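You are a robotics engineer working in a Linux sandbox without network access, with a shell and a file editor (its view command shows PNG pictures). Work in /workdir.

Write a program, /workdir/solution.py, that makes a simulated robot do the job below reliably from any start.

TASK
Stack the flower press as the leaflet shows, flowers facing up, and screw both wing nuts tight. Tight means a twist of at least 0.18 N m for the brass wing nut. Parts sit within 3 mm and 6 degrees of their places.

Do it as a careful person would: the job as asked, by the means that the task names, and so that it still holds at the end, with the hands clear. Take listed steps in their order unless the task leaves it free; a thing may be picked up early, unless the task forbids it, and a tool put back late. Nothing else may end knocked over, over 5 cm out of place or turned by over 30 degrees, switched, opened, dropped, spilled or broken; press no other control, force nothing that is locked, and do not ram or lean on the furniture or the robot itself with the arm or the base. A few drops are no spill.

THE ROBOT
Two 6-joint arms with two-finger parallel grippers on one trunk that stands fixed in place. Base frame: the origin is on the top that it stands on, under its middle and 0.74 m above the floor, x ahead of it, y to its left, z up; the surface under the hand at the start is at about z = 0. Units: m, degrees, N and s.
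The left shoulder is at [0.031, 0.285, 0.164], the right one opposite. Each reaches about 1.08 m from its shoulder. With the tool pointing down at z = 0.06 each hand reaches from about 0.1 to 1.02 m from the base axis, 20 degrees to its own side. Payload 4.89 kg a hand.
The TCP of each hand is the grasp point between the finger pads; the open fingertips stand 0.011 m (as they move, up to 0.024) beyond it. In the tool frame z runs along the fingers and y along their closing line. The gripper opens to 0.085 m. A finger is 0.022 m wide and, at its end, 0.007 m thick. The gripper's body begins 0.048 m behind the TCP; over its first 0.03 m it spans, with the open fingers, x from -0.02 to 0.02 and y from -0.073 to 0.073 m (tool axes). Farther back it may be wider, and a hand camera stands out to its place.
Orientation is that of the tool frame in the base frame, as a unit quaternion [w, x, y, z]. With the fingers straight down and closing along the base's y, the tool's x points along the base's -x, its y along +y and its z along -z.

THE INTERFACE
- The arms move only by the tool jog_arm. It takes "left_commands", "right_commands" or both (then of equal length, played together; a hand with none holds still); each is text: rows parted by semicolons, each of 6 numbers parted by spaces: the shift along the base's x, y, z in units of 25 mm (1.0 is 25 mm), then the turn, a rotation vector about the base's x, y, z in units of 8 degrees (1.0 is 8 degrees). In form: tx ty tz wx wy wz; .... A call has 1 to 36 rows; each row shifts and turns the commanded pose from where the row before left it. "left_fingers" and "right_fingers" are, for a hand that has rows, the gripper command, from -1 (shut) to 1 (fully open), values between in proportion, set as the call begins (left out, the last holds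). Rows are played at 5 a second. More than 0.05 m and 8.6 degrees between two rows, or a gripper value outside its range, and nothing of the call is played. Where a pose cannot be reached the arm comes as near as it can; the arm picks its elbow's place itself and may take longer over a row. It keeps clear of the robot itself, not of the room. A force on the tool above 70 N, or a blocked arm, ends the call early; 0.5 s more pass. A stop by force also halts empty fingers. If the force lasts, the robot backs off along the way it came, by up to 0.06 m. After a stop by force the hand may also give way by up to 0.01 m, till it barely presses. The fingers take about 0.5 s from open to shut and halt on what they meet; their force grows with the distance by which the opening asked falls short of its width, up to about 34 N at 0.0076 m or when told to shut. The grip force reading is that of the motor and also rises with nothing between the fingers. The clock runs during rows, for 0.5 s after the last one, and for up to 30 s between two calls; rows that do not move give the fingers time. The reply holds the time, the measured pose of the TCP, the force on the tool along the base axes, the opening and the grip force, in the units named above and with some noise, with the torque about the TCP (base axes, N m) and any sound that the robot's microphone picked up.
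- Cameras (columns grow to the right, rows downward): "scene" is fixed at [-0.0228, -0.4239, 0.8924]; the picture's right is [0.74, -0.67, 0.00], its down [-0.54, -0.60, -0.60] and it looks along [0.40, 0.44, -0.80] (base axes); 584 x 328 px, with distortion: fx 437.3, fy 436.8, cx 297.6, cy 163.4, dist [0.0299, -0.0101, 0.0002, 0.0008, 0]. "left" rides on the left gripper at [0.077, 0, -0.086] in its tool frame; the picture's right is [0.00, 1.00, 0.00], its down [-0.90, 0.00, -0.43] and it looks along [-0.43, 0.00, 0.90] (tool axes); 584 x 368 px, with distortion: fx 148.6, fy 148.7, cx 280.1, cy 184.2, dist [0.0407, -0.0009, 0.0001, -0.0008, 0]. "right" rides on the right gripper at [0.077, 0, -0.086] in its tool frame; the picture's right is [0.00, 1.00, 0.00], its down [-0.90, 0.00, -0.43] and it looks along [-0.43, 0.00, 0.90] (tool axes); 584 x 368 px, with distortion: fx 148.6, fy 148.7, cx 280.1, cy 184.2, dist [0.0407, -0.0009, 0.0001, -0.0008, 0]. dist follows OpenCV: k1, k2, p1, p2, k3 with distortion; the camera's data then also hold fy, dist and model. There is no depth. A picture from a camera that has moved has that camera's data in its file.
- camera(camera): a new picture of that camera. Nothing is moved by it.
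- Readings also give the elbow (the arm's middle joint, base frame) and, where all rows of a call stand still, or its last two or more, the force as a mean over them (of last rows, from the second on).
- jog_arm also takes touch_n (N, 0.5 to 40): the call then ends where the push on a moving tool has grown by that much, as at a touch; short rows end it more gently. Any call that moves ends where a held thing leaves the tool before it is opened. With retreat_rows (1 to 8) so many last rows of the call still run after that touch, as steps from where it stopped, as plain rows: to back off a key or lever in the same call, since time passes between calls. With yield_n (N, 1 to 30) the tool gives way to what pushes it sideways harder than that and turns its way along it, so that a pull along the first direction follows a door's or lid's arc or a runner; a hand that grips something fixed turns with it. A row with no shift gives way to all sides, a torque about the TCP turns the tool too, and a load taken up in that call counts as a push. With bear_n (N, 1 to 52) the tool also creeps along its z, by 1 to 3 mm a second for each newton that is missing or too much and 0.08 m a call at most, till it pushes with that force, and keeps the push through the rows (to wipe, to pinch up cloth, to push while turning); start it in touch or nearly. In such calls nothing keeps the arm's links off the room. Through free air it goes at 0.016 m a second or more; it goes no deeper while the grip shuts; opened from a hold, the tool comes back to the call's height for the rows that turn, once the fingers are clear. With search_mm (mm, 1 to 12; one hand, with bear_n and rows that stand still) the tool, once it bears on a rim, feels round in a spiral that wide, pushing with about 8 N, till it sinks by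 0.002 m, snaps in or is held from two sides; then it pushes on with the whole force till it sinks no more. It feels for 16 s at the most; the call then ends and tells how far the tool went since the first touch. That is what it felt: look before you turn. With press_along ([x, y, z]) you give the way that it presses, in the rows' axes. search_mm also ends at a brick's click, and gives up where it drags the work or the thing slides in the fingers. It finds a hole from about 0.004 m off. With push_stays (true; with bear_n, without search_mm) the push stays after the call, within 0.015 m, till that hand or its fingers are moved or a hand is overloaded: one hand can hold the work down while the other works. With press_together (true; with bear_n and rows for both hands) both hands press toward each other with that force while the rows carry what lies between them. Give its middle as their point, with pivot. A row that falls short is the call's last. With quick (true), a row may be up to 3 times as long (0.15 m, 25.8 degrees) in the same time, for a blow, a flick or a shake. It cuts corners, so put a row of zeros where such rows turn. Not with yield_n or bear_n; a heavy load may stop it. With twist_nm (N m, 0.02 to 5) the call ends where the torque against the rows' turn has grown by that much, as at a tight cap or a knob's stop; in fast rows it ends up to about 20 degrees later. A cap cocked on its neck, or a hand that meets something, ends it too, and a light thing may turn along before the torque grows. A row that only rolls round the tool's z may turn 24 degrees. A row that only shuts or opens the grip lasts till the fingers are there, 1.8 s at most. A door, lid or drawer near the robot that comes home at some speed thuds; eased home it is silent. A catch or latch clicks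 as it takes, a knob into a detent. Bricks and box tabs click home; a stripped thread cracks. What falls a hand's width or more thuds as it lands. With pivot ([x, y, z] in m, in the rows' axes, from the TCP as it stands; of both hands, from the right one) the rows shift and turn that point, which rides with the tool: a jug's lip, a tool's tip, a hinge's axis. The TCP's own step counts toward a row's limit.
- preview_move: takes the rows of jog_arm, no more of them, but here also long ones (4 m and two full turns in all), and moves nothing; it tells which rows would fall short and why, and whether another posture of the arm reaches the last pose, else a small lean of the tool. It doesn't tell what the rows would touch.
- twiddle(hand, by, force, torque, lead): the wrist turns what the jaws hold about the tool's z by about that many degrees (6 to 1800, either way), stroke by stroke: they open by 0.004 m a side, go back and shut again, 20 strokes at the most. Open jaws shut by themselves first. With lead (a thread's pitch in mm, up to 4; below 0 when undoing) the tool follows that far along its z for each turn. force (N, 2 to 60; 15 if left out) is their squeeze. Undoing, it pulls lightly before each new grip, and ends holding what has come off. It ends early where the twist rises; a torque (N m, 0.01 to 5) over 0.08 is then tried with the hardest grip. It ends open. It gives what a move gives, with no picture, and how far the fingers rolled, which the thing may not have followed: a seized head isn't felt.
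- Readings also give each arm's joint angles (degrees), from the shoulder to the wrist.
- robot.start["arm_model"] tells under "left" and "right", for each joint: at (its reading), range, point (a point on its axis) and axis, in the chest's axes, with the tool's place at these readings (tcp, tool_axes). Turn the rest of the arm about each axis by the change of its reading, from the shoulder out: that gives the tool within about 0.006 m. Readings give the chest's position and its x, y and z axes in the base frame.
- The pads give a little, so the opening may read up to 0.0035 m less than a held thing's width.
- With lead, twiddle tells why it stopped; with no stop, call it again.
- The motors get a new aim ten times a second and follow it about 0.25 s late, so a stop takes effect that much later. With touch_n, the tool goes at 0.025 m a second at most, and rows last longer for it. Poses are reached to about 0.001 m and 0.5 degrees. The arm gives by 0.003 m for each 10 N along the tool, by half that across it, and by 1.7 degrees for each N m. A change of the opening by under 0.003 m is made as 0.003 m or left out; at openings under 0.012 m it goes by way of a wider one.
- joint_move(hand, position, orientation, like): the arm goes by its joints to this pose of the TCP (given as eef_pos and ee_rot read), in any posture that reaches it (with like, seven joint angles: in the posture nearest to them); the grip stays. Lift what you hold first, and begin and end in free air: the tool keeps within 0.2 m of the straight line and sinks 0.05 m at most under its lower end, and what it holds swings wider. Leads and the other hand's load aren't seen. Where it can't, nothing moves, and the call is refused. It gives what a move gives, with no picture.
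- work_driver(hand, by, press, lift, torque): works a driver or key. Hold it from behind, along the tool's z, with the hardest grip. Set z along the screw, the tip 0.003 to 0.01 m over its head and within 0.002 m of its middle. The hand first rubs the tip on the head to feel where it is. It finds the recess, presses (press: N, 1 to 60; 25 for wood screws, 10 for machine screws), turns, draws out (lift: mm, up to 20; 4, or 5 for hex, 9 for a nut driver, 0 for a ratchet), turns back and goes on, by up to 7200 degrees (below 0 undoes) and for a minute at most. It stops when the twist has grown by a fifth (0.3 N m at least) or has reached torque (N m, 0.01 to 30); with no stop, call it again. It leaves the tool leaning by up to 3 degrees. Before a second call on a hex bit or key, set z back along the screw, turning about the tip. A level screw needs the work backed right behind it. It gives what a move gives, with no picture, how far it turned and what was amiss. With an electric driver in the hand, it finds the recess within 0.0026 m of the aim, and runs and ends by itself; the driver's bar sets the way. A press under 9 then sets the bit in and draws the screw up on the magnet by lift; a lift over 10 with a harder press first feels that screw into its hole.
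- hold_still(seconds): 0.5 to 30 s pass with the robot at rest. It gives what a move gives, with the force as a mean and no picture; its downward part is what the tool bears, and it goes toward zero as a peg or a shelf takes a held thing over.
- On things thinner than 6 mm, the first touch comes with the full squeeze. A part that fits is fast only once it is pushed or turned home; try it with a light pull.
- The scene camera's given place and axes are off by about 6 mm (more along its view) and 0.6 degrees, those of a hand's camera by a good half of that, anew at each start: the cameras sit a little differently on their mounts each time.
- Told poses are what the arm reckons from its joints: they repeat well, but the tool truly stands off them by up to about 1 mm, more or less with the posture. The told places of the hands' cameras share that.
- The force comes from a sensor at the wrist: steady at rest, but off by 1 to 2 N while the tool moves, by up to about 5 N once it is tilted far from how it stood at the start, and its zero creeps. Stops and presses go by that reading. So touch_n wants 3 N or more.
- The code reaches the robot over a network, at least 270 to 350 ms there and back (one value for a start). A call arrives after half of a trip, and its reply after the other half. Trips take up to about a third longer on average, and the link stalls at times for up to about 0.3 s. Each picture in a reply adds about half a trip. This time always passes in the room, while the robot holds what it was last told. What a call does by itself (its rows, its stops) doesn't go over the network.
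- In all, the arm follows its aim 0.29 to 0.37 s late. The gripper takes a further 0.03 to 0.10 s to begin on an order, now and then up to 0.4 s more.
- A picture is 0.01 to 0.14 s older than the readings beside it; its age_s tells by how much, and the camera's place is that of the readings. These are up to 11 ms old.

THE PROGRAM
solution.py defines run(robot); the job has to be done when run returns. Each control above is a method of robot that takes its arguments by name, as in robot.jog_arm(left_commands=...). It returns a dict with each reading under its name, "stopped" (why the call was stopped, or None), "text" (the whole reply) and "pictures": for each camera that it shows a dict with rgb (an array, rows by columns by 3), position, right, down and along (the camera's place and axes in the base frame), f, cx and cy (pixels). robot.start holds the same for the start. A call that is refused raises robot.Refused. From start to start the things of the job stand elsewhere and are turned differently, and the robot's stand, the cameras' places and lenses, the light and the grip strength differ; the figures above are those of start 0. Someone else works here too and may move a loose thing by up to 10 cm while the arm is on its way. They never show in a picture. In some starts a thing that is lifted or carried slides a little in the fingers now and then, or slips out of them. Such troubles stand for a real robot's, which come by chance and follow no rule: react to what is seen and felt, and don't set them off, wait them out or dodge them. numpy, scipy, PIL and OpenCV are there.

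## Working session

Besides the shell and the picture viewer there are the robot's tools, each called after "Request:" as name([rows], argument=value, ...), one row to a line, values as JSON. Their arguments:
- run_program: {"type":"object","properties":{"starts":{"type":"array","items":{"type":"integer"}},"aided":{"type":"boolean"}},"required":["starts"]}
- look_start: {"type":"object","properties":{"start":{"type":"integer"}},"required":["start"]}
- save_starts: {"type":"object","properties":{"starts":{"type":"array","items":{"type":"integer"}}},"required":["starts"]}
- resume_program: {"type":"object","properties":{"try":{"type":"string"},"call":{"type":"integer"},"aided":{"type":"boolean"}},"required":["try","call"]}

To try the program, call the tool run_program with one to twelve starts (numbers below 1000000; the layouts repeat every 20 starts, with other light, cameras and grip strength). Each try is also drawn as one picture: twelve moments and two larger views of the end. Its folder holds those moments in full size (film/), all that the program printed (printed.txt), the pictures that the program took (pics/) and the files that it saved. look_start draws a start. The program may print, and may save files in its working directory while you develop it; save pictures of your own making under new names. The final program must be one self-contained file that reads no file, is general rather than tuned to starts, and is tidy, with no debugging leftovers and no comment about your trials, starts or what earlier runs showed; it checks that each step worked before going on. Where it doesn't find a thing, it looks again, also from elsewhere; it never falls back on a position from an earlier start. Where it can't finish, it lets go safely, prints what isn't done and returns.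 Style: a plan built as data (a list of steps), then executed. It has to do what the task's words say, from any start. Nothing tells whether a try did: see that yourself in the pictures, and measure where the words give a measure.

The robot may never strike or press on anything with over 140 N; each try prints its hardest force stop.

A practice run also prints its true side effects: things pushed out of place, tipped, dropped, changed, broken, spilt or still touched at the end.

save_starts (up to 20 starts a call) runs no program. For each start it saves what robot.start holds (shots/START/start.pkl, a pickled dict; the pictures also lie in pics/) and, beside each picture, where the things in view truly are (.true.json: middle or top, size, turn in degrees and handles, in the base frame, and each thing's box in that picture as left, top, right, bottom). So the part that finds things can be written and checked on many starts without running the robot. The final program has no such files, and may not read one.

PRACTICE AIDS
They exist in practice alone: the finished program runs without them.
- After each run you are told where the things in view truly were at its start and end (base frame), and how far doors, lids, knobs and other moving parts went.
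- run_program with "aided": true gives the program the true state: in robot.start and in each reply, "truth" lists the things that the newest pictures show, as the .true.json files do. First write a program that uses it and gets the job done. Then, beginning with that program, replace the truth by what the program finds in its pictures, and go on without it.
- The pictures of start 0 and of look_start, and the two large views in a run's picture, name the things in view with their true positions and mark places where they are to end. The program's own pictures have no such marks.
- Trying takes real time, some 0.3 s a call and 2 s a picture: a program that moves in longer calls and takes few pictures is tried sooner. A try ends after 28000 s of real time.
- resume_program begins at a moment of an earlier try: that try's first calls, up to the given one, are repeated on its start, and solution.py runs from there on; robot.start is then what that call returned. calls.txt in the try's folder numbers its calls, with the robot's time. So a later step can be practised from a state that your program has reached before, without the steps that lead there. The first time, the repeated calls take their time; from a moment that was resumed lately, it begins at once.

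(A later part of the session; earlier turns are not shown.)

```bash
cd /workdir; cat dev/p3_hand.py dev/p4_task.py dev/debug.py dev/x1.py dev/x2.py dev/off.py
```

```text
class Trouble(Exception):
    """A step did not go as planned."""


def downward(x, y, z, yaw=0.0):
    """A tool pose with the fingers straight down; the camera looks in the direction of yaw."""
    return Pose(np.array([x, y, z], float), turn(Z, yaw) @ DOWN)


def lean_and_yaw(orientation):
    """Splits a tool orientation into a lean (rotation vector, radians) and a yaw before it."""
    back = -orientation[:, 2]
    lean = unit(np.cross(Z, back)) * math.acos(np.clip(back[2], -1, 1))
    return lean, heading(-from_rotvec(-lean) @ orientation[:, 0])


class Hand:
    """One arm with its gripper and its camera."""

    SHIFT_UNIT, TURN_UNIT, MOST_ROWS = 25 * MM, 8.0, 36
    WRIST_RANGE = 168.0

    def __init__(self, robot, side):
        self.robot, self.side = robot, side
        self.mount = np.zeros(6)
        self.foot = np.array(robot.start["arm_model"][side]["point"][0][:2])
        self.read(robot.start)

    def read(self, reply):
        w, x, y, z = reply[f"{self.side}_ee_rot"]
        self.pose = Pose(np.array(reply[f"{self.side}_eef_pos"]),
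                         Rotation.from_quat([x, y, z, w]).as_matrix())
        self.force = np.array(reply[f"{self.side}_force"])
        self.torque = np.array(reply[f"{self.side}_torque"])
        self.opening = reply[f"{self.side}_grip_width"]
        self.wrist = reply[f"{self.side}_joint angles"][-1]
        self.stopped = reply["stopped"]

    def rows(self, steps):
        scale = [self.SHIFT_UNIT] * 3 + [self.TURN_UNIT] * 3
        return ";".join(" ".join(f"{v:.4f}" for v in step / scale) for step in np.array(steps))

    def jog(self, steps, opening=None, **options):
        """Plays steps (shift in m, turn in degrees). Returns whether all of them were played."""
        if opening is not None:
            options[f"{self.side}_fingers"] = float(np.clip(2 * opening / FULL_OPENING - 1, -1, 1))
        for first in range(0, len(steps), self.MOST_ROWS):
            options[f"{self.side}_commands"] = self.rows(steps[first:first + self.MOST_ROWS])
            self.read(self.robot.jog_arm(**options))
            if self.stopped:
                return False
        return True

    def free_yaw(self, point):
        """The yaw at which the wrist stands in the middle of its range, at a point."""
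        reach = point[:2] - self.foot
        offset = math.degrees(math.asin(min(0.127 / np.linalg.norm(reach), 1)))
        return heading(reach) + (offset if self.side == "left" else -offset)

    def route(self, targets, stride, start=None):
        """Steps along straight lines through the targets, never rolling the wrist past its end."""
        steps, here = [], start or self.pose
        for target in targets:
            ends = []
            for pose in (here, target):
                lean, yaw = lean_and_yaw(pose.R)
                middle = self.free_yaw(pose.p)
                ends.append(np.array([*pose.p, *lean, middle + wrap(yaw - middle)]))
            change = ends[1] - ends[0]
            swing = math.degrees(np.linalg.norm(change[3:6])) + abs(change[6])
            count = max(1, math.ceil(np.linalg.norm(change[:3]) / stride), math.ceil(swing / 8.4))
            for k in range(1, count + 1):
                state = ends[0] + change * k / count
                pose = Pose(state[:3], from_rotvec(state[3:6]) @ turn(Z, state[6]) @ DOWN)
                steps.append([*(pose.p - here.p), *to_rotvec(pose.R @ here.R.T)])
                here = pose
        return steps

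    def move(self, *targets, stride=35 * MM, **options):
        """Goes through the targets; raises if the hand is stopped or falls short."""
        if not self.jog(self.route(targets, stride), **options):
            raise Trouble(f"the hand was stopped: {self.stopped}")
        if np.linalg.norm(self.pose.p - targets[-1].p) > 8 * MM:
            raise Trouble("the hand cannot reach its aim")

    def settle(self, target, within=0.25 * MM):
        """Takes out what is left of the way to a pose in free air."""
        for _ in range(4):
            shift, twist = target.p - self.pose.p, to_rotvec(target.R @ self.pose.R.T)
            if np.linalg.norm(shift) < within and np.linalg.norm(twist) < 0.25:
                return
            self.jog(self.route([target], 10 * MM) + [np.zeros(6)])

    def shift(self, way, stride=20 * MM, **options):
        """Shifts the commanded pose. Returns whether the whole way was gone."""
        count = max(1, math.ceil(np.linalg.norm(way) / stride))
        return self.jog([[*(np.array(way) / count), 0, 0, 0]] * count, **options)

    def grip(self, opening):
        self.jog([np.zeros(6)], opening)

    def rest(self):
        """Stands still for a moment, which gives steady force readings."""
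        self.jog([np.zeros(6)] * 2)

    def look(self):
        picture = self.robot.camera(camera=self.side)["pictures"][self.side]
        return View(picture, self.pose.p, self.opening, self.mount)

    def look_from(self, *targets, **options):
        self.move(*targets, **options)
        self.rest()
        return self.look()

    def over(self, point, height, yaw):
        """The downward pose that puts the camera straight above a point."""
        pose = downward(point[0], point[1], height, yaw)
        return pose.shifted(-(pose.R @ (CAMERA_PLACE + self.mount[:3])) * [1, 1, 0])


@dataclass(frozen=True)
class Plate:
    name: str
    tint: tuple
    thickness: float
    printed: bool = True


WOOD = (0.21, 0.32)
BASE = Plate("base", WOOD, 16 * MM, printed=False)
YELLOW = Plate("yellow pad", (0.11, 0.60), 8 * MM)
PINK = Plate("pink pad", (0.31, -0.11), 8 * MM)
BLUE = Plate("blue pad", (-0.175, -0.185), 8 * MM)
WHITE = Plate("white pad", (0.02, 0.04), 8 * MM, printed=False)
TOP = Plate("wooden top", WOOD, 12 * MM)
LAYERS = (YELLOW, PINK, BLUE, WHITE, TOP)

BOARD_TOP, RISER_TOP, BOLT_TOP = 11 * MM, 21 * MM, 79 * MM
WORK_AREA = (0.10, -0.45), (0.62, 0.52)
TRAVEL_HEIGHT = 0.135
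LEVEL = (10 * MM, 10 * MM, 3 * MM, 1e-4, 1e-4, 0.1)
FREE = (10 * MM, 10 * MM, 5 * MM, 0.05, 0.05, 0.1)


class Job:
    def __init__(self, robot):
        self.hand, self.idle = Hand(robot, "right"), Hand(robot, "left")
        self.places = {}
        self.bolts = []
        self.stack_top = BOARD_TOP + BASE.thickness

    def make_room(self):
        for hand, pose in ((self.idle, downward(0.45, 0.24, 0.62)), (self.hand, downward(0.38, -0.15, 0.32))):
            hand.move(hand.pose.at_height(max(hand.pose.p[2], 0.36)), pose, opening=FULL_OPENING)

    def survey(self):
        views = [self.hand.look_from(downward(0.38, y, 0.30)) for y in (-0.13, 0.2)]
        chart = Map(views, RISER_TOP + 8 * MM, *WORK_AREA)
        for plate in (BASE, *LAYERS):
            top = (BOARD_TOP if plate is BASE else RISER_TOP) + plate.thickness
            fits = [fit_plate(views, pose.at_height(top), plate.thickness, LEVEL)
                    for pose in chart.plates(np.array(plate.tint), 3)]
            fits = [fit for fit in fits if fit[1] > 0.45 and shows_flowers(views, fit[0]) == plate.printed]
            self.places[plate] = max(fits, key=lambda fit: fit[1])[0].at_height(top)
            log(plate.name, self.places[plate].p, self.places[plate].yaw, [f[1] for f in fits])

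    def calibrate(self):
        x, y, _ = self.places[BASE].p
        stations = ((0.05, 0.06, 0.14, 0), (0.08, 0.0, 0.13, 90), (0.0, 0.17, 0.13, 90), (0.02, -0.06, 0.15, 170),
                    (0.04, -0.1, 0.13, 0), (0.0, -0.17, 0.13, -90), (0.08, 0.0, 0.13, -90))
        views = [self.hand.look_from(downward(x + dx, y + dy, z, yaw)) for dx, dy, z, yaw in stations]
        poses, misfit = calibrate(views, [(self.places[p], p.thickness) for p in LAYERS], self.hand.mount)
        self.places.update(zip(LAYERS, poses))
        self.places[BASE], share = fit_plate(views, self.places[BASE], BASE.thickness, LEVEL, use=~ON_HOLE)
        log("mount", self.hand.mount * 1000, misfit, "base", self.places[BASE].p, self.places[BASE].yaw, share)

    def find_bolts(self):
        base = self.places[BASE]
        yaw = 90 + wrap(base.yaw - 90, 180)
        guesses = [(base.p + turn(Z, yaw) @ X * side * HOLE_OFFSET) * [1, 1, 0] + BOLT_TOP * Z for side in (-1, 1)]
        seen = []
        for facing in (yaw - 180, yaw):
            for guess in guesses:
                pose = self.hand.over(guess, 0.105, facing)
                self.hand.move(pose.at_height(0.115), pose)
                self.hand.settle(pose, 0.6 * MM)
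                seen.append(bolt_tip(self.hand.look(), guess))
                log("bolt", facing, seen[-1])
        self.bolts = list(np.mean(np.reshape(seen, (2, 2, 3)), axis=0))
        self.places[BASE] = flat_pose(*np.mean(self.bolts, axis=0)[:2], base.p[2], heading(self.bolts[1] - self.bolts[0]))

    def stack(self, plate):
        hand = self.hand
        pose = self.places[plate]
        yaw = 90 + wrap(pose.yaw - 90, 180)
        pose = flat_pose(*pose.p, yaw)
        view = hand.look_from(hand.pose.at_height(TRAVEL_HEIGHT), downward(*pose.p[:2], TRAVEL_HEIGHT, yaw),
                              downward(*pose.p[:2], pose.p[2] + 45 * MM, yaw), opening=66 * MM)
        pose, share = fit_plate([view], pose, plate.thickness, FREE)
        log(plate.name, "seen", pose.p, pose.yaw, pose.tilt, share)
        pose = flat_pose(*pose.p[:2], self.places[plate].p[2], pose.yaw)
        depth = plate.thickness - 1.5 * MM
        grasp = downward(*pose.p[:2], pose.p[2] - depth + tip_reach(PLATE_WIDTH), pose.yaw)
        hand.move(grasp, touch_n=6)
        hand.settle(grasp, 0.4 * MM)
        hand.grip(0)
        log("grip", hand.opening, hand.force, hand.pose.p - grasp.p)
        held = grasp.inverse() @ pose
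        base = self.places[BASE]
        above = base.at_height(BOLT_TOP + plate.thickness + 4 * MM)
        lift = (above @ held.inverse())
        hand.move(hand.pose.at_height(lift.p[2] + 10 * MM), lift.shifted(10 * MM * Z), lift)
        hand.rest()
        view = hand.look()
        seen, share = fit_plate([view], view.tool @ held, plate.thickness, FREE, reaches=(4 * MM, 1.5 * MM, MM))
        now = view.tool.inverse() @ seen
        log("held", now.p - held.p, to_rotvec(now.R @ held.R.T), share)
        held = Pose(now.p * [1, 0, 0] + held.p * [0, 0, 1], turn(Z, to_rotvec(now.R @ held.R.T)[2] * 0) @ held.R)
        lift = above @ held.inverse()
        hand.settle(lift)
        log("settled", hand.pose.p - lift.p, to_rotvec(hand.pose.R @ lift.R.T), hand.force)
        seat = base.at_height(self.stack_top + plate.thickness) @ held.inverse()
        done = hand.shift((seat.p[2] - 2 * MM - hand.pose.p[2]) * Z, stride=3 * MM, touch_n=5)
        log("down", done, hand.pose.p - seat.p, hand.force, hand.torque)
        hand.rest()
        log("rest", hand.pose.p - seat.p, hand.force, hand.torque)
        hand.grip(66 * MM)
        view = hand.look_from(hand.pose.at_height(0.115))
        self.stack_top += plate.thickness
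        pose, share = fit_plate([view], base.at_height(self.stack_top), plate.thickness, FREE, use=~ON_HOLE)
        log("placed", pose.p - base.at_height(self.stack_top).p, pose.yaw - base.yaw, pose.tilt, share)


import pickle as _pickle, sys as _sys
_LOG = open('dev_log.txt', 'w'); _VIEWS = open('views.pkl', 'wb'); _N = [0, 0]
def _fmt(a):
    if isinstance(a, np.ndarray): return '[' + ' '.join('%.4f' % v if abs(v) < 1 else '%.2f' % v for v in a.ravel()) + ']'
    if isinstance(a, (float, np.floating)): return '%.4g' % a
    if isinstance(a, Pose): return 'P(%s yaw %.1f tilt %.1f)' % (_fmt(a.p), a.yaw, a.tilt)
    if isinstance(a, (list, tuple)): return '(' + ' '.join(_fmt(v) for v in a) + ')'
    return str(a)
def log(*a):
    _LOG.write('#%d ' % _N[0] + ' '.join(_fmt(v) for v in a) + '\n'); _LOG.flush()
class _Spy:
    def __init__(s, r): s._r = r; s.start = r.start; s.truth = r.start.get('truth')
    def __getattr__(s, n):
        f = getattr(s._r, n)
        if not callable(f) or isinstance(f, type): return f
        def g(**k):
            _N[0] += 1
            r = f(**k)
            if 'truth' in r: s.truth = r['truth']
            if r.get('stopped'): log('  STOP', n, r['stopped'][:150])
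            extra = [l for l in r['text'].split('\n') if not l.startswith(('left', 'right', 'chest', 'clock', 'taken', 'stopped', 'truth', 'every row'))]
            if extra and n != 'preview_move': log('  TEXT', n, ' | '.join(extra)[:400])
            s.clock = r.get('clock', getattr(s, 'clock', 0))
            return r
        return g
_look = Hand.look
def _look2(self):
    v = _look(self)
    d = dict(v.__dict__); d['rgb'] = v.rgb.astype(np.uint8); d['tool'] = (v.tool.p, v.tool.R); d['mount'] = v.mount.copy()
    d['call'] = _N[0]; d['by'] = _sys._getframe(1).f_code.co_name + '<' + _sys._getframe(2).f_code.co_name; d['truth'] = getattr(self.robot, 'truth', None)
    _pickle.dump(d, _VIEWS); _VIEWS.flush()
    return v
Hand.look = _look2
def nut_truth(robot): return [(t['centre'], t['yaw'], t['tilt']) for t in (robot.truth or []) if 'nut' in t['name']]
def resumed(robot, mount, bolts, top):
    robot = _Spy(robot)
    if 'arm_model' not in robot.start:
        robot.start = dict(robot.start, arm_model={'left': {'point': [[0.06, 0.42, 0]]}, 'right': {'point': [[0.06, -0.42, 0]]}})
    j = Job(robot); j.hand.mount[:] = np.array(mount) / 1000
    j.bolts = [np.array([*b, BOLT_TOP]) for b in bolts]; j.stack_top = top
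    j.places[BASE] = flat_pose(*np.mean(j.bolts, axis=0)[:2], 0.027, heading(j.bolts[1] - j.bolts[0]))
    return robot, j
def run(robot):
    robot = _Spy(robot); j = Job(robot); h = j.hand
    j.make_room(); j.survey(); nuts = nut_truth(robot); j.calibrate(); j.find_bolts()
    for p in LAYERS: j.stack(p)
    log('MOUNT', repr(h.mount.tolist()), 'BOLTS', repr([b.tolist() for b in j.bolts]), robot.clock)
    n = np.array(min(nuts)[0]); log(nuts)
    for yaw, tilt, ht, back in ((-90, 30, 0.06, 0.03), (-60, 20, 0.07, 0.06), (-110, 36, 0.045, 0.05), (60, 25, 0.06, 0.05), (90, 36, 0.045, 0.05), (120, 30, 0.07, 0.02), (180, 20, 0.075, 0.01)):
        R = turn(Z, yaw) @ turn(Y, -tilt) @ DOWN
        P = Pose(n + turn(Z, yaw) @ np.array([-back, 0, ht]) - R @ CAMERA_PLACE, R)
        h.look_from(h.pose.at_height(0.14), P.at_height(0.14), P, opening=FULL_OPENING)
    h.move(h.pose.at_height(0.14), downward(0.35, 0, 0.2))
def run(robot):
    log(list(robot.start.keys()))
    robot, j = resumed(robot, [-1.31,1.73,-0.36,4.08,-9.61,-8.32], [(0.2651,0.0178),(0.2652,0.1619)], 0.059); h = j.hand
    j.places[TOP] = flat_pose(0.37, 0.09, 0.033, 90)
    j.stack(TOP)
    h.look_from(downward(0.38, 0.1, 0.25)); nuts = nut_truth(robot)
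    n = np.array(min(nuts)[0]); log(nuts)
    for yaw, tilt, ht, back in ((-90, 30, 0.06, 0.03), (-60, 20, 0.07, 0.06), (-110, 36, 0.045, 0.05), (60, 25, 0.06, 0.05), (90, 36, 0.045, 0.05), (120, 30, 0.07, 0.02), (180, 20, 0.075, 0.01), (0, 10, 0.09, 0.02)):
        R = turn(Z, yaw) @ turn(Y, -tilt) @ DOWN
        P = Pose(n + turn(Z, yaw) @ np.array([-back, 0, ht]) - R @ CAMERA_PLACE, R)
        h.move(h.pose.at_height(0.12), P.at_height(0.12), P.shifted(0.025 * Z), opening=FULL_OPENING)
        h.look_from(P, touch_n=6)
    h.move(h.pose.at_height(0.14), downward(0.35, 0.1, 0.2))
    log(nut_truth(robot))
import pickle, glob, time, sys
for _f in sorted(glob.glob('/workdir/dev/p[0-9]*.py')): exec(compile(open(_f).read(), _f, 'exec'))
np.set_printoptions(precision=2, suppress=True, linewidth=200)
def log(*a): print(*a)
def load_views(run):
    f = open(glob.glob(f'/workdir/runs/{run}*/views.pkl')[0], 'rb'); out = []
    while True:
        try: d = pickle.load(f)
        except EOFError: return out
        v = View.__new__(View); v.__dict__.update(d); v.rgb = d['rgb'].astype(np.float32); v.tool = Pose(*d['tool']); out.append(v)
def sheet(ims, cols, name='v/a.png'):
    ims = [np.clip(i, 0, 255).astype(np.uint8) for i in ims]
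    while len(ims) % cols: ims.append(np.zeros_like(ims[0]))
    cv2.imwrite('/workdir/' + name, np.vstack([np.hstack(ims[i:i + cols]) for i in range(0, len(ims), cols)])[:, :, ::-1])
def crop(v, point, h=40, k=4, polys=(), text=''):
    c = v.project(np.array(point)).round().astype(int); c = np.clip(c, 0, v.size - 1)
    im = cv2.copyMakeBorder(v.rgb, h, h, h, h, 0)[c[1]:c[1] + 2 * h, c[0]:c[0] + 2 * h]
    im = np.clip(cv2.resize(im, None, fx=k, fy=k, interpolation=cv2.INTER_CUBIC), 0, 255).astype(np.uint8)
    for p in polys: cv2.polylines(im, [cv2.convexHull((((v.project(p) - c + h) + .5) * k - .5).astype(np.float32)).round().astype(np.int32)], True, (0, 255, 255), 1)
    cv2.putText(im, text or str(getattr(v, 'call', '')), (3, 14), 0, 0.5, (255, 0, 0), 1)
    return im
```

```bash
cd /workdir; cat dev/t_shape2.py; cat runs/006_start4/dev_log.txt | tail -20; ls runs/006_start4; python3 - <<'E'
import json,glob
for i in range(20):
    t=json.load(open(glob.glob(f'shots/{i}/pics/*scene*.true.json')[0]))
    things=t if isinstance(t,list) else t.get('things',t)
    out=[]
    for x in things:
        if 'nut' in x['name'] or 'leaf' in x['name'] or 'board' in x['name']:
            out.append((x['name'][:8],[round(v,3) for v in x.get('centre',x.get('top'))],x.get('yaw'),x.get('tilt')))
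    print(i,out)
E
```

```text
import pickle, json, re
exec(open('dev/p1_geom.py').read()); exec(open('dev/p2_vision.py').read())
np.set_printoptions(precision=2, suppress=True, linewidth=200)
def parts(s):
    r,h,t=s[:3]; poly=np.r_[[5.5,s[3]],s[4:12],[5.5,s[12]]].reshape(-1,2)
    a=np.radians(np.arange(0,360,15))
    P=[np.array([[r*np.cos(q),r*np.sin(q),z] for q in a for z in (0,h)])]
    for sg in (-1,1): P.append(np.array([[sg*w,y,z] for w,z in poly for y in (-t/2,t/2)]))
    return [p*MM for p in P]
def sdf(px_parts,grid):
    out=None
    for p in px_parts:
        h=p[cv2.convexHull(p.astype(np.float32),returnPoints=False)[:,0]]
        e=unit(np.roll(h,-1,0)-h); n=np.c_[e[:,1],-e[:,0]]
        d=(grid@n.T-np.sum(n*h,1)).max(1)
        out=d if out is None else np.minimum(out,d)
    return out
exec(open('/workdir/dev/off.py').read())
V=[]
for v in load_views('006')[-8:]:
    x,y=v.project(np.array([0.379,0.313,0.018])).astype(int); h=50
    g=np.array([[i,j] for j in range(max(y-h,0),y+h,2) for i in range(max(x-h,0),x+h,2)])
    im=v.balanced()
    d=(im[...,1]-im[...,2]-1.0*(im[...,0]-im[...,1]))/(im.mean(2)+15)
    V.append((v,g.astype(float),np.clip(d/0.3,0,1)[g[:,1],g[:,0]],(x,y)))
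M0=V[0][0].mount.copy()
w=turn(Z,64)@X; a=turn(Z,154)@X
R=np.column_stack([w,np.cross(a,w),a]); 
best=None
s0=np.array([7.5,8,3.4,1.0,14.5,4.6,17.4,16,16,18.3,11.5,18.4,8.7])
def contour(parts_px):
    pts=[];nr=[];ids=[]
    for k,p in enumerate(parts_px):
        hi=cv2.convexHull(p.astype(np.float32),returnPoints=False)[:,0]
        for i,j in zip(hi,np.roll(hi,-1)):
            l=np.linalg.norm(p[j]-p[i]); n=max(int(round(l/1.5)),1)
            for t in (np.arange(n)+.5)/n:
                e=(p[j]-p[i])/l; pts.append(p[i]+t*(p[j]-p[i])); nr.append([e[1],-e[0]]); ids.append((k,i,j,t))
    pts=np.array(pts); ok=sdf(parts_px,pts+1.5*np.array(nr))>1.2
    return pts[ok],np.array(nr)[ok],[x for x,o in zip(ids,ok) if o]
for roll,SG in ((-19,154),(19,154),(-19,-26),(19,-26)):
    a=turn(Z,SG)@X; R=np.column_stack([w,np.cross(a,w),a])
    p0=Pose(np.array([0.379,0.313,0.0185])-a*9.5*MM,turn(a,roll)@R)
    def mis(x,sig):
        pose=p0.nudged(np.r_[x[:3]*MM,x[3:6]*.05]); m=M0+0.02*x[6:12]*np.r_[MM,MM,MM,.003,.003,.003]
        pp=[pose.to_world(q) for q in parts(s0+x[12:25])]
        return np.concatenate([1/(1+np.exp(np.clip(sdf([v.project(q,m) for q in pp],g)/sig,-30,30)))-mk for v,g,mk,_ in V]+[0.3*x[6:12],(3 if sig>1 else 0.3)*x[12:25]])
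    x=np.zeros(25)
    for sig in (3,0.8): r=least_squares(mis,x,args=(sig,),diff_step=None,max_nfev=5,loss='soft_l1',f_scale=0.3); x=r.x
    print(roll,r.cost,x[:12],s0+x[12:])
    if best is None or r.cost<best[0]: best=(r.cost,p0,x)
_,p0,x=best
x=np.r_[x,np.zeros(2*len(V))]
def unpack(x):
    pose=p0.nudged(np.r_[x[:3]*MM,x[3:6]*.05]); m=M0+0.02*x[6:12]*np.r_[MM,MM,MM,.003,.003,.003]
    pp=[pose.to_world(q) for q in parts(s0+x[12:25])]
    return pose,[[v.project(q,m)+x[25+2*k:27+2*k] for q in pp] for k,(v,_,_,_) in enumerate(V)]
for it in range(5):
    pose,PX=unpack(x); obs=[]
    for (v,g,mk,_),px in zip(V,PX):
        pts,nr,ids=contour(px); st=np.arange(-2,2.01,.1)
        prof=v.sample(pts[:,None]+st[:,None]*nr[:,None]); prof=cv2.GaussianBlur(prof,(21,1),4)
        sl=np.linalg.norm(np.gradient(prof,st,axis=1),axis=2); k=sl.argmax(1)
        ok=(k>2)&(k<len(st)-3)&(sl.max(1)>8)&(pts>3).all(1)
        obs.append((pts[ok]+st[k[ok]][:,None]*nr[ok],nr[ok],[i for i,o in zip(ids,ok) if o]))
    def mis2(x):
        _,PX=unpack(x); out=[]
        for (q,nr,ids),px in zip(obs,PX):
            out.append(np.sum((np.array([px[k][i]*(1-t)+px[k][j]*t for k,i,j,t in ids])-q)*nr,1))
        return np.concatenate(out+[0.1*x[6:25],1.5*x[25:]])
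    r=least_squares(mis2,x,loss='cauchy',f_scale=0.4); x=r.x
print(np.median(np.abs(r.fun)),x[:12],s0+x[12:25],x[25:]); print(pose.p*1000,pose.R)
pose,PX=unpack(x); ims=[]
for (v,g,mk,(cx,cy)),px in zip(V,PX):
    h=55; im=cv2.copyMakeBorder(v.rgb[:,:,::-1].astype(np.uint8),h,h,h,h,0)[cy:cy+2*h,cx:cx+2*h]; im=cv2.resize(im,None,fx=4,fy=4,interpolation=cv2.INTER_CUBIC)
    for p in px: cv2.polylines(im,[cv2.convexHull((((p-[cx-h,cy-h])+.5)*4-.5).astype(np.float32)).round().astype(np.int32)],True,(255,255,0),1)
    ims.append(im)
cv2.imwrite('v/a.png',np.vstack([np.hstack(ims[:4]),np.hstack(ims[4:8])]))
#0 (stopped text clock left_eef_pos left_ee_rot left_force left_mean force left_torque left_grip_width left_grasp_force left_joint angles left_elbow right_eef_pos right_ee_rot right_force right_mean force right_torque right_grip_width right_grasp_force right_joint angles right_elbow right joints allow a turn about the tool's z of chest position chest axes truth pictures arm_model)
#3 wooden top seen [0.3697 0.0895 0.0329] 89.89 0.5841 0.9857
#9 grip 0.052 [-0.6000 0.1000 0.4000] [-0.0003 -0.0010 -0.0001]
#12 held [-0.0009 0.0003 -0.0011] [-0.1669 0.2876 -0.0893] 0.875
#16 settled [-0.0000 0.0004 -0.0002] [-0.2431 0.0811 0.0398] [0.1000 0.3000 -0.4000]
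#17   STOP jog_arm stopped in row 9 (right hand): the force on the tool changed by as much as was asked; the commanded pose now lies on the row's line, as far along as t
#17 down False [-0.0001 0.0005 -0.0001] [0.1000 0.0000 1.00] [-0.0400 0.0100 0.0100]
#18 rest [-0.0001 0.0005 -0.0001] [-0.1000 0.2000 0.9000] [-0.0100 -0.0300 0.0000]
#22 placed [0.0000 0.0004 -0.0004] -0.04639 3.798 0.931
#25 (((0.379 0.313 0.018) 64 90) ((0.439 -0.044 0.018) -86 90))
#58 (((0.379 0.313 0.018) 64 90) ((0.439 -0.044 0.018) -86 90))
calls.txt
dev_log.txt
film
film.png
pics
printed.txt
solution.py
views.pkl
0 [('brass wi', [0.412, 0.2, 0.019], -132.0, 90), ('brass wi', [0.446, 0.119, 0.019], 101.0, 90), ('flower p', [0.595, 0.026, 0.133], -92.0, 0), ('grey pro', [0.32, 0.04, 0.011], -90.0, 0)]
1 [('brass wi', [0.46, 0.146, 0.019], 72.0, 90), ('brass wi', [0.483, 0.031, 0.01], -129.0, 0), ('flower p', [0.601, 0.09, 0.133], -90.0, 0)]
2 [('brass wi', [0.543, -0.132, 0.007], -97.0, 90), ('brass wi', [0.498, -0.101, 0.019], 108.0, 90), ('flower p', [0.651, -0.01, 0.133], -90.0, 0), ('grey pro', [0.37, -0.01, 0.011], -90.0, 0)]
3 [('brass wi', [0.415, 0.213, 0.019], 130.0, 90), ('brass wi', [0.436, -0.039, 0.019], 1.0, 90), ('flower p', [0.582, 0.041, 0.133], -90.0, 0), ('grey pro', [0.32, 0.09, 0.011], -90.0, 0)]
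4 [('brass wi', [0.378, 0.311, 0.019], 64.0, 90), ('brass wi', [0.439, -0.047, 0.019], -86.0, 90), ('flower p', [0.594, 0.145, 0.133], -93.0, 0), ('grey pro', [0.32, 0.09, 0.011], -90.0, 0)]
5 [('brass wi', [0.442, 0.279, 0.019], 165.0, 90), ('brass wi', [0.457, 0.162, 0.019], 39.0, 90), ('flower p', [0.603, 0.094, 0.133], -90.0, 0), ('grey pro', [0.32, 0.09, 0.011], -90.0, 0)]
6 [('brass wi', [0.411, -0.047, 0.019], -76.0, 90), ('brass wi', [0.481, -0.094, 0.009], 15.0, 85), ('flower p', [0.601, 0.09, 0.133], -90.0, 0), ('grey pro', [0.32, 0.09, 0.011], -90.0, 0)]
7 [('brass wi', [0.43, 0.082, 0.019], -38.0, 90), ('brass wi', [0.369, -0.107, 0.019], 43.0, 90), ('flower p', [0.594, 0.104, 0.133], -92.0, 0), ('grey pro', [0.32, 0.09, 0.011], -90.0, 0)]
8 [('brass wi', [0.481, 0.254, 0.012], 139.0, 26), ('brass wi', [0.369, -0.046, 0.019], -115.0, 90), ('flower p', [0.601, 0.09, 0.133], -90.0, 0), ('grey pro', [0.32, 0.09, 0.011], -90.0, 0)]
9 [('brass wi', [0.463, 0.27, 0.019], -114.0, 90), ('brass wi', [0.436, 0.019, 0.019], -59.0, 90), ('flower p', [0.602, 0.113, 0.133], -90.0, 0), ('grey pro', [0.32, 0.09, 0.011], -90.0, 0)]
10 [('brass wi', [0.488, 0.048, 0.019], 22.0, 90), ('brass wi', [0.504, -0.192, 0.019], 11.0, 90), ('flower p', [0.651, -0.01, 0.133], -90.0, 0), ('grey pro', [0.37, -0.01, 0.011], -90.0, 0)]
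11 [('brass wi', [0.456, 0.006, 0.019], -92.0, 90), ('brass wi', [0.451, -0.07, 0.019], -141.0, 90), ('flower p', [0.601, 0.09, 0.133], -90.0, 0), ('grey pro', [0.32, 0.09, 0.011], -90.0, 0)]
12 [('brass wi', [0.486, 0.22, 0.019], -112.0, 90), ('brass wi', [0.429, 0.195, 0.019], -31.0, 90), ('flower p', [0.648, 0.051, 0.133], -90.0, 0), ('grey pro', [0.37, 0.04, 0.011], -90.0, 0)]
13 [('brass wi', [0.406, 0.298, 0.019], 54.0, 90), ('brass wi', [0.431, -0.117, 0.019], 123.0, 90), ('flower p', [0.6, 0.045, 0.133], -91.0, 0), ('grey pro', [0.32, 0.09, 0.011], -90.0, 0)]
14 [('brass wi', [0.436, 0.249, 0.019], -89.0, 90), ('brass wi', [0.427, -0.113, 0.019], 25.0, 90), ('flower p', [0.59, 0.096, 0.133], -89.0, 0), ('grey pro', [0.32, 0.09, 0.011], -90.0, 0)]
15 [('brass wi', [0.511, 0.271, 0.019], 72.0, 90), ('brass wi', [0.511, 0.003, 0.019], 117.0, 90), ('flower p', [0.646, 0.134, 0.133], -90.0, 0), ('grey pro', [0.37, 0.09, 0.011], -90.0, 0)]
16 [('brass wi', [0.438, 0.293, 0.019], 78.0, 90), ('brass wi', [0.415, -0.109, 0.019], -179.0, 90), ('flower p', [0.589, 0.094, 0.133], -89.0, 0), ('grey pro', [0.32, 0.09, 0.011], -90.0, 0)]
17 [('brass wi', [0.463, 0.23, 0.019], 171.0, 90), ('brass wi', [0.51, -0.03, 0.019], -91.0, 90), ('flower p', [0.64, 0.039, 0.133], -89.0, 0), ('grey pro', [0.37, 0.04, 0.011], -90.0, 0)]
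18 [('brass wi', [0.425, 0.041, 0.019], 147.0, 90), ('brass wi', [0.469, -0.082, 0.019], 121.0, 90), ('flower p', [0.601, 0.09, 0.133], -90.0, 0), ('grey pro', [0.32, 0.09, 0.011], -90.0, 0)]
19 [('brass wi', [0.438, 0.248, 0.019], -82.0, 90), ('brass wi', [0.461, 0.144, 0.019], 36.0, 90), ('flower p', [0.602, 0.12, 0.133], -90.0, 0), ('grey pro', [0.32, 0.09, 0.011], -90.0, 0)]
```

View /workdir/start0/pics/000_scene.png

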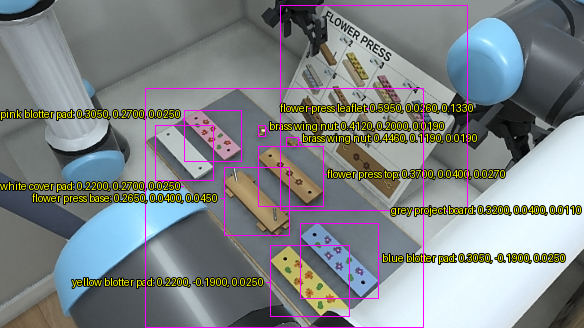

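```bash
cd /workdir; time python3 dev/t_shape2.py
```

```text
-19 448.8457545929833 [-2.92  1.35 -2.25 -6.22  3.53 -0.5  -0.58 -0.16  0.31  0.07 -0.16 -0.07] [ 0.46  9.72  4.26  1.15 16.1  -0.49 12.53 13.12 11.97 13.77 11.47 13.16 14.01]
19 351.930677736722 [-2.21  1.44 -0.99 -0.68  1.29 -0.36 -0.27 -1.47  0.09  0.31 -0.07 -0.02] [-0.14 10.61  3.71  2.56 17.77 -3.1  13.79 12.81 13.83 13.04 11.54 14.05 14.08]
-19 139.3797512636217 [  1.    -0.18  -0.    -0.02   0.37   0.    -0.39 -14.72   0.38   0.16  -0.02  -0.06] [ 6.78  8.16  2.75  1.14 14.67  4.76 17.36 16.29 15.63 18.42 11.29 18.17  9.05]
19 139.7127463737878 [  1.    -0.22  -0.04 -11.93   6.11   0.12  -0.39 -14.05   0.41   0.16  -0.02  -0.06] [ 6.8   8.16  2.83  1.16 14.59  4.72 17.39 16.17 16.2  18.06 11.44 18.34  9.07]
0.19849313805170993 [  0.75  -0.07  -0.64   0.17   0.04   0.1    0.13 -27.46  36.74  -0.24   1.56  -0.17] [ 7.52  8.68  3.5   0.88 14.84  5.   17.29 16.45 15.54 18.63 11.   18.47  9.29] [-0.53  0.12 -0.58  0.7  -0.39  0.32 -0.65  0.01 -0.36 -0.04 -0.17  0.03  0.13 -0.16 -0.64  0.09]
[371.21 317.11  17.88] [[ 0.41  0.14  0.9 ]
 [ 0.85  0.28 -0.43]
 [-0.32  0.95 -0.01]]
real	0m36.947s
user	0m48.623s
sys	0m0.348s
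```

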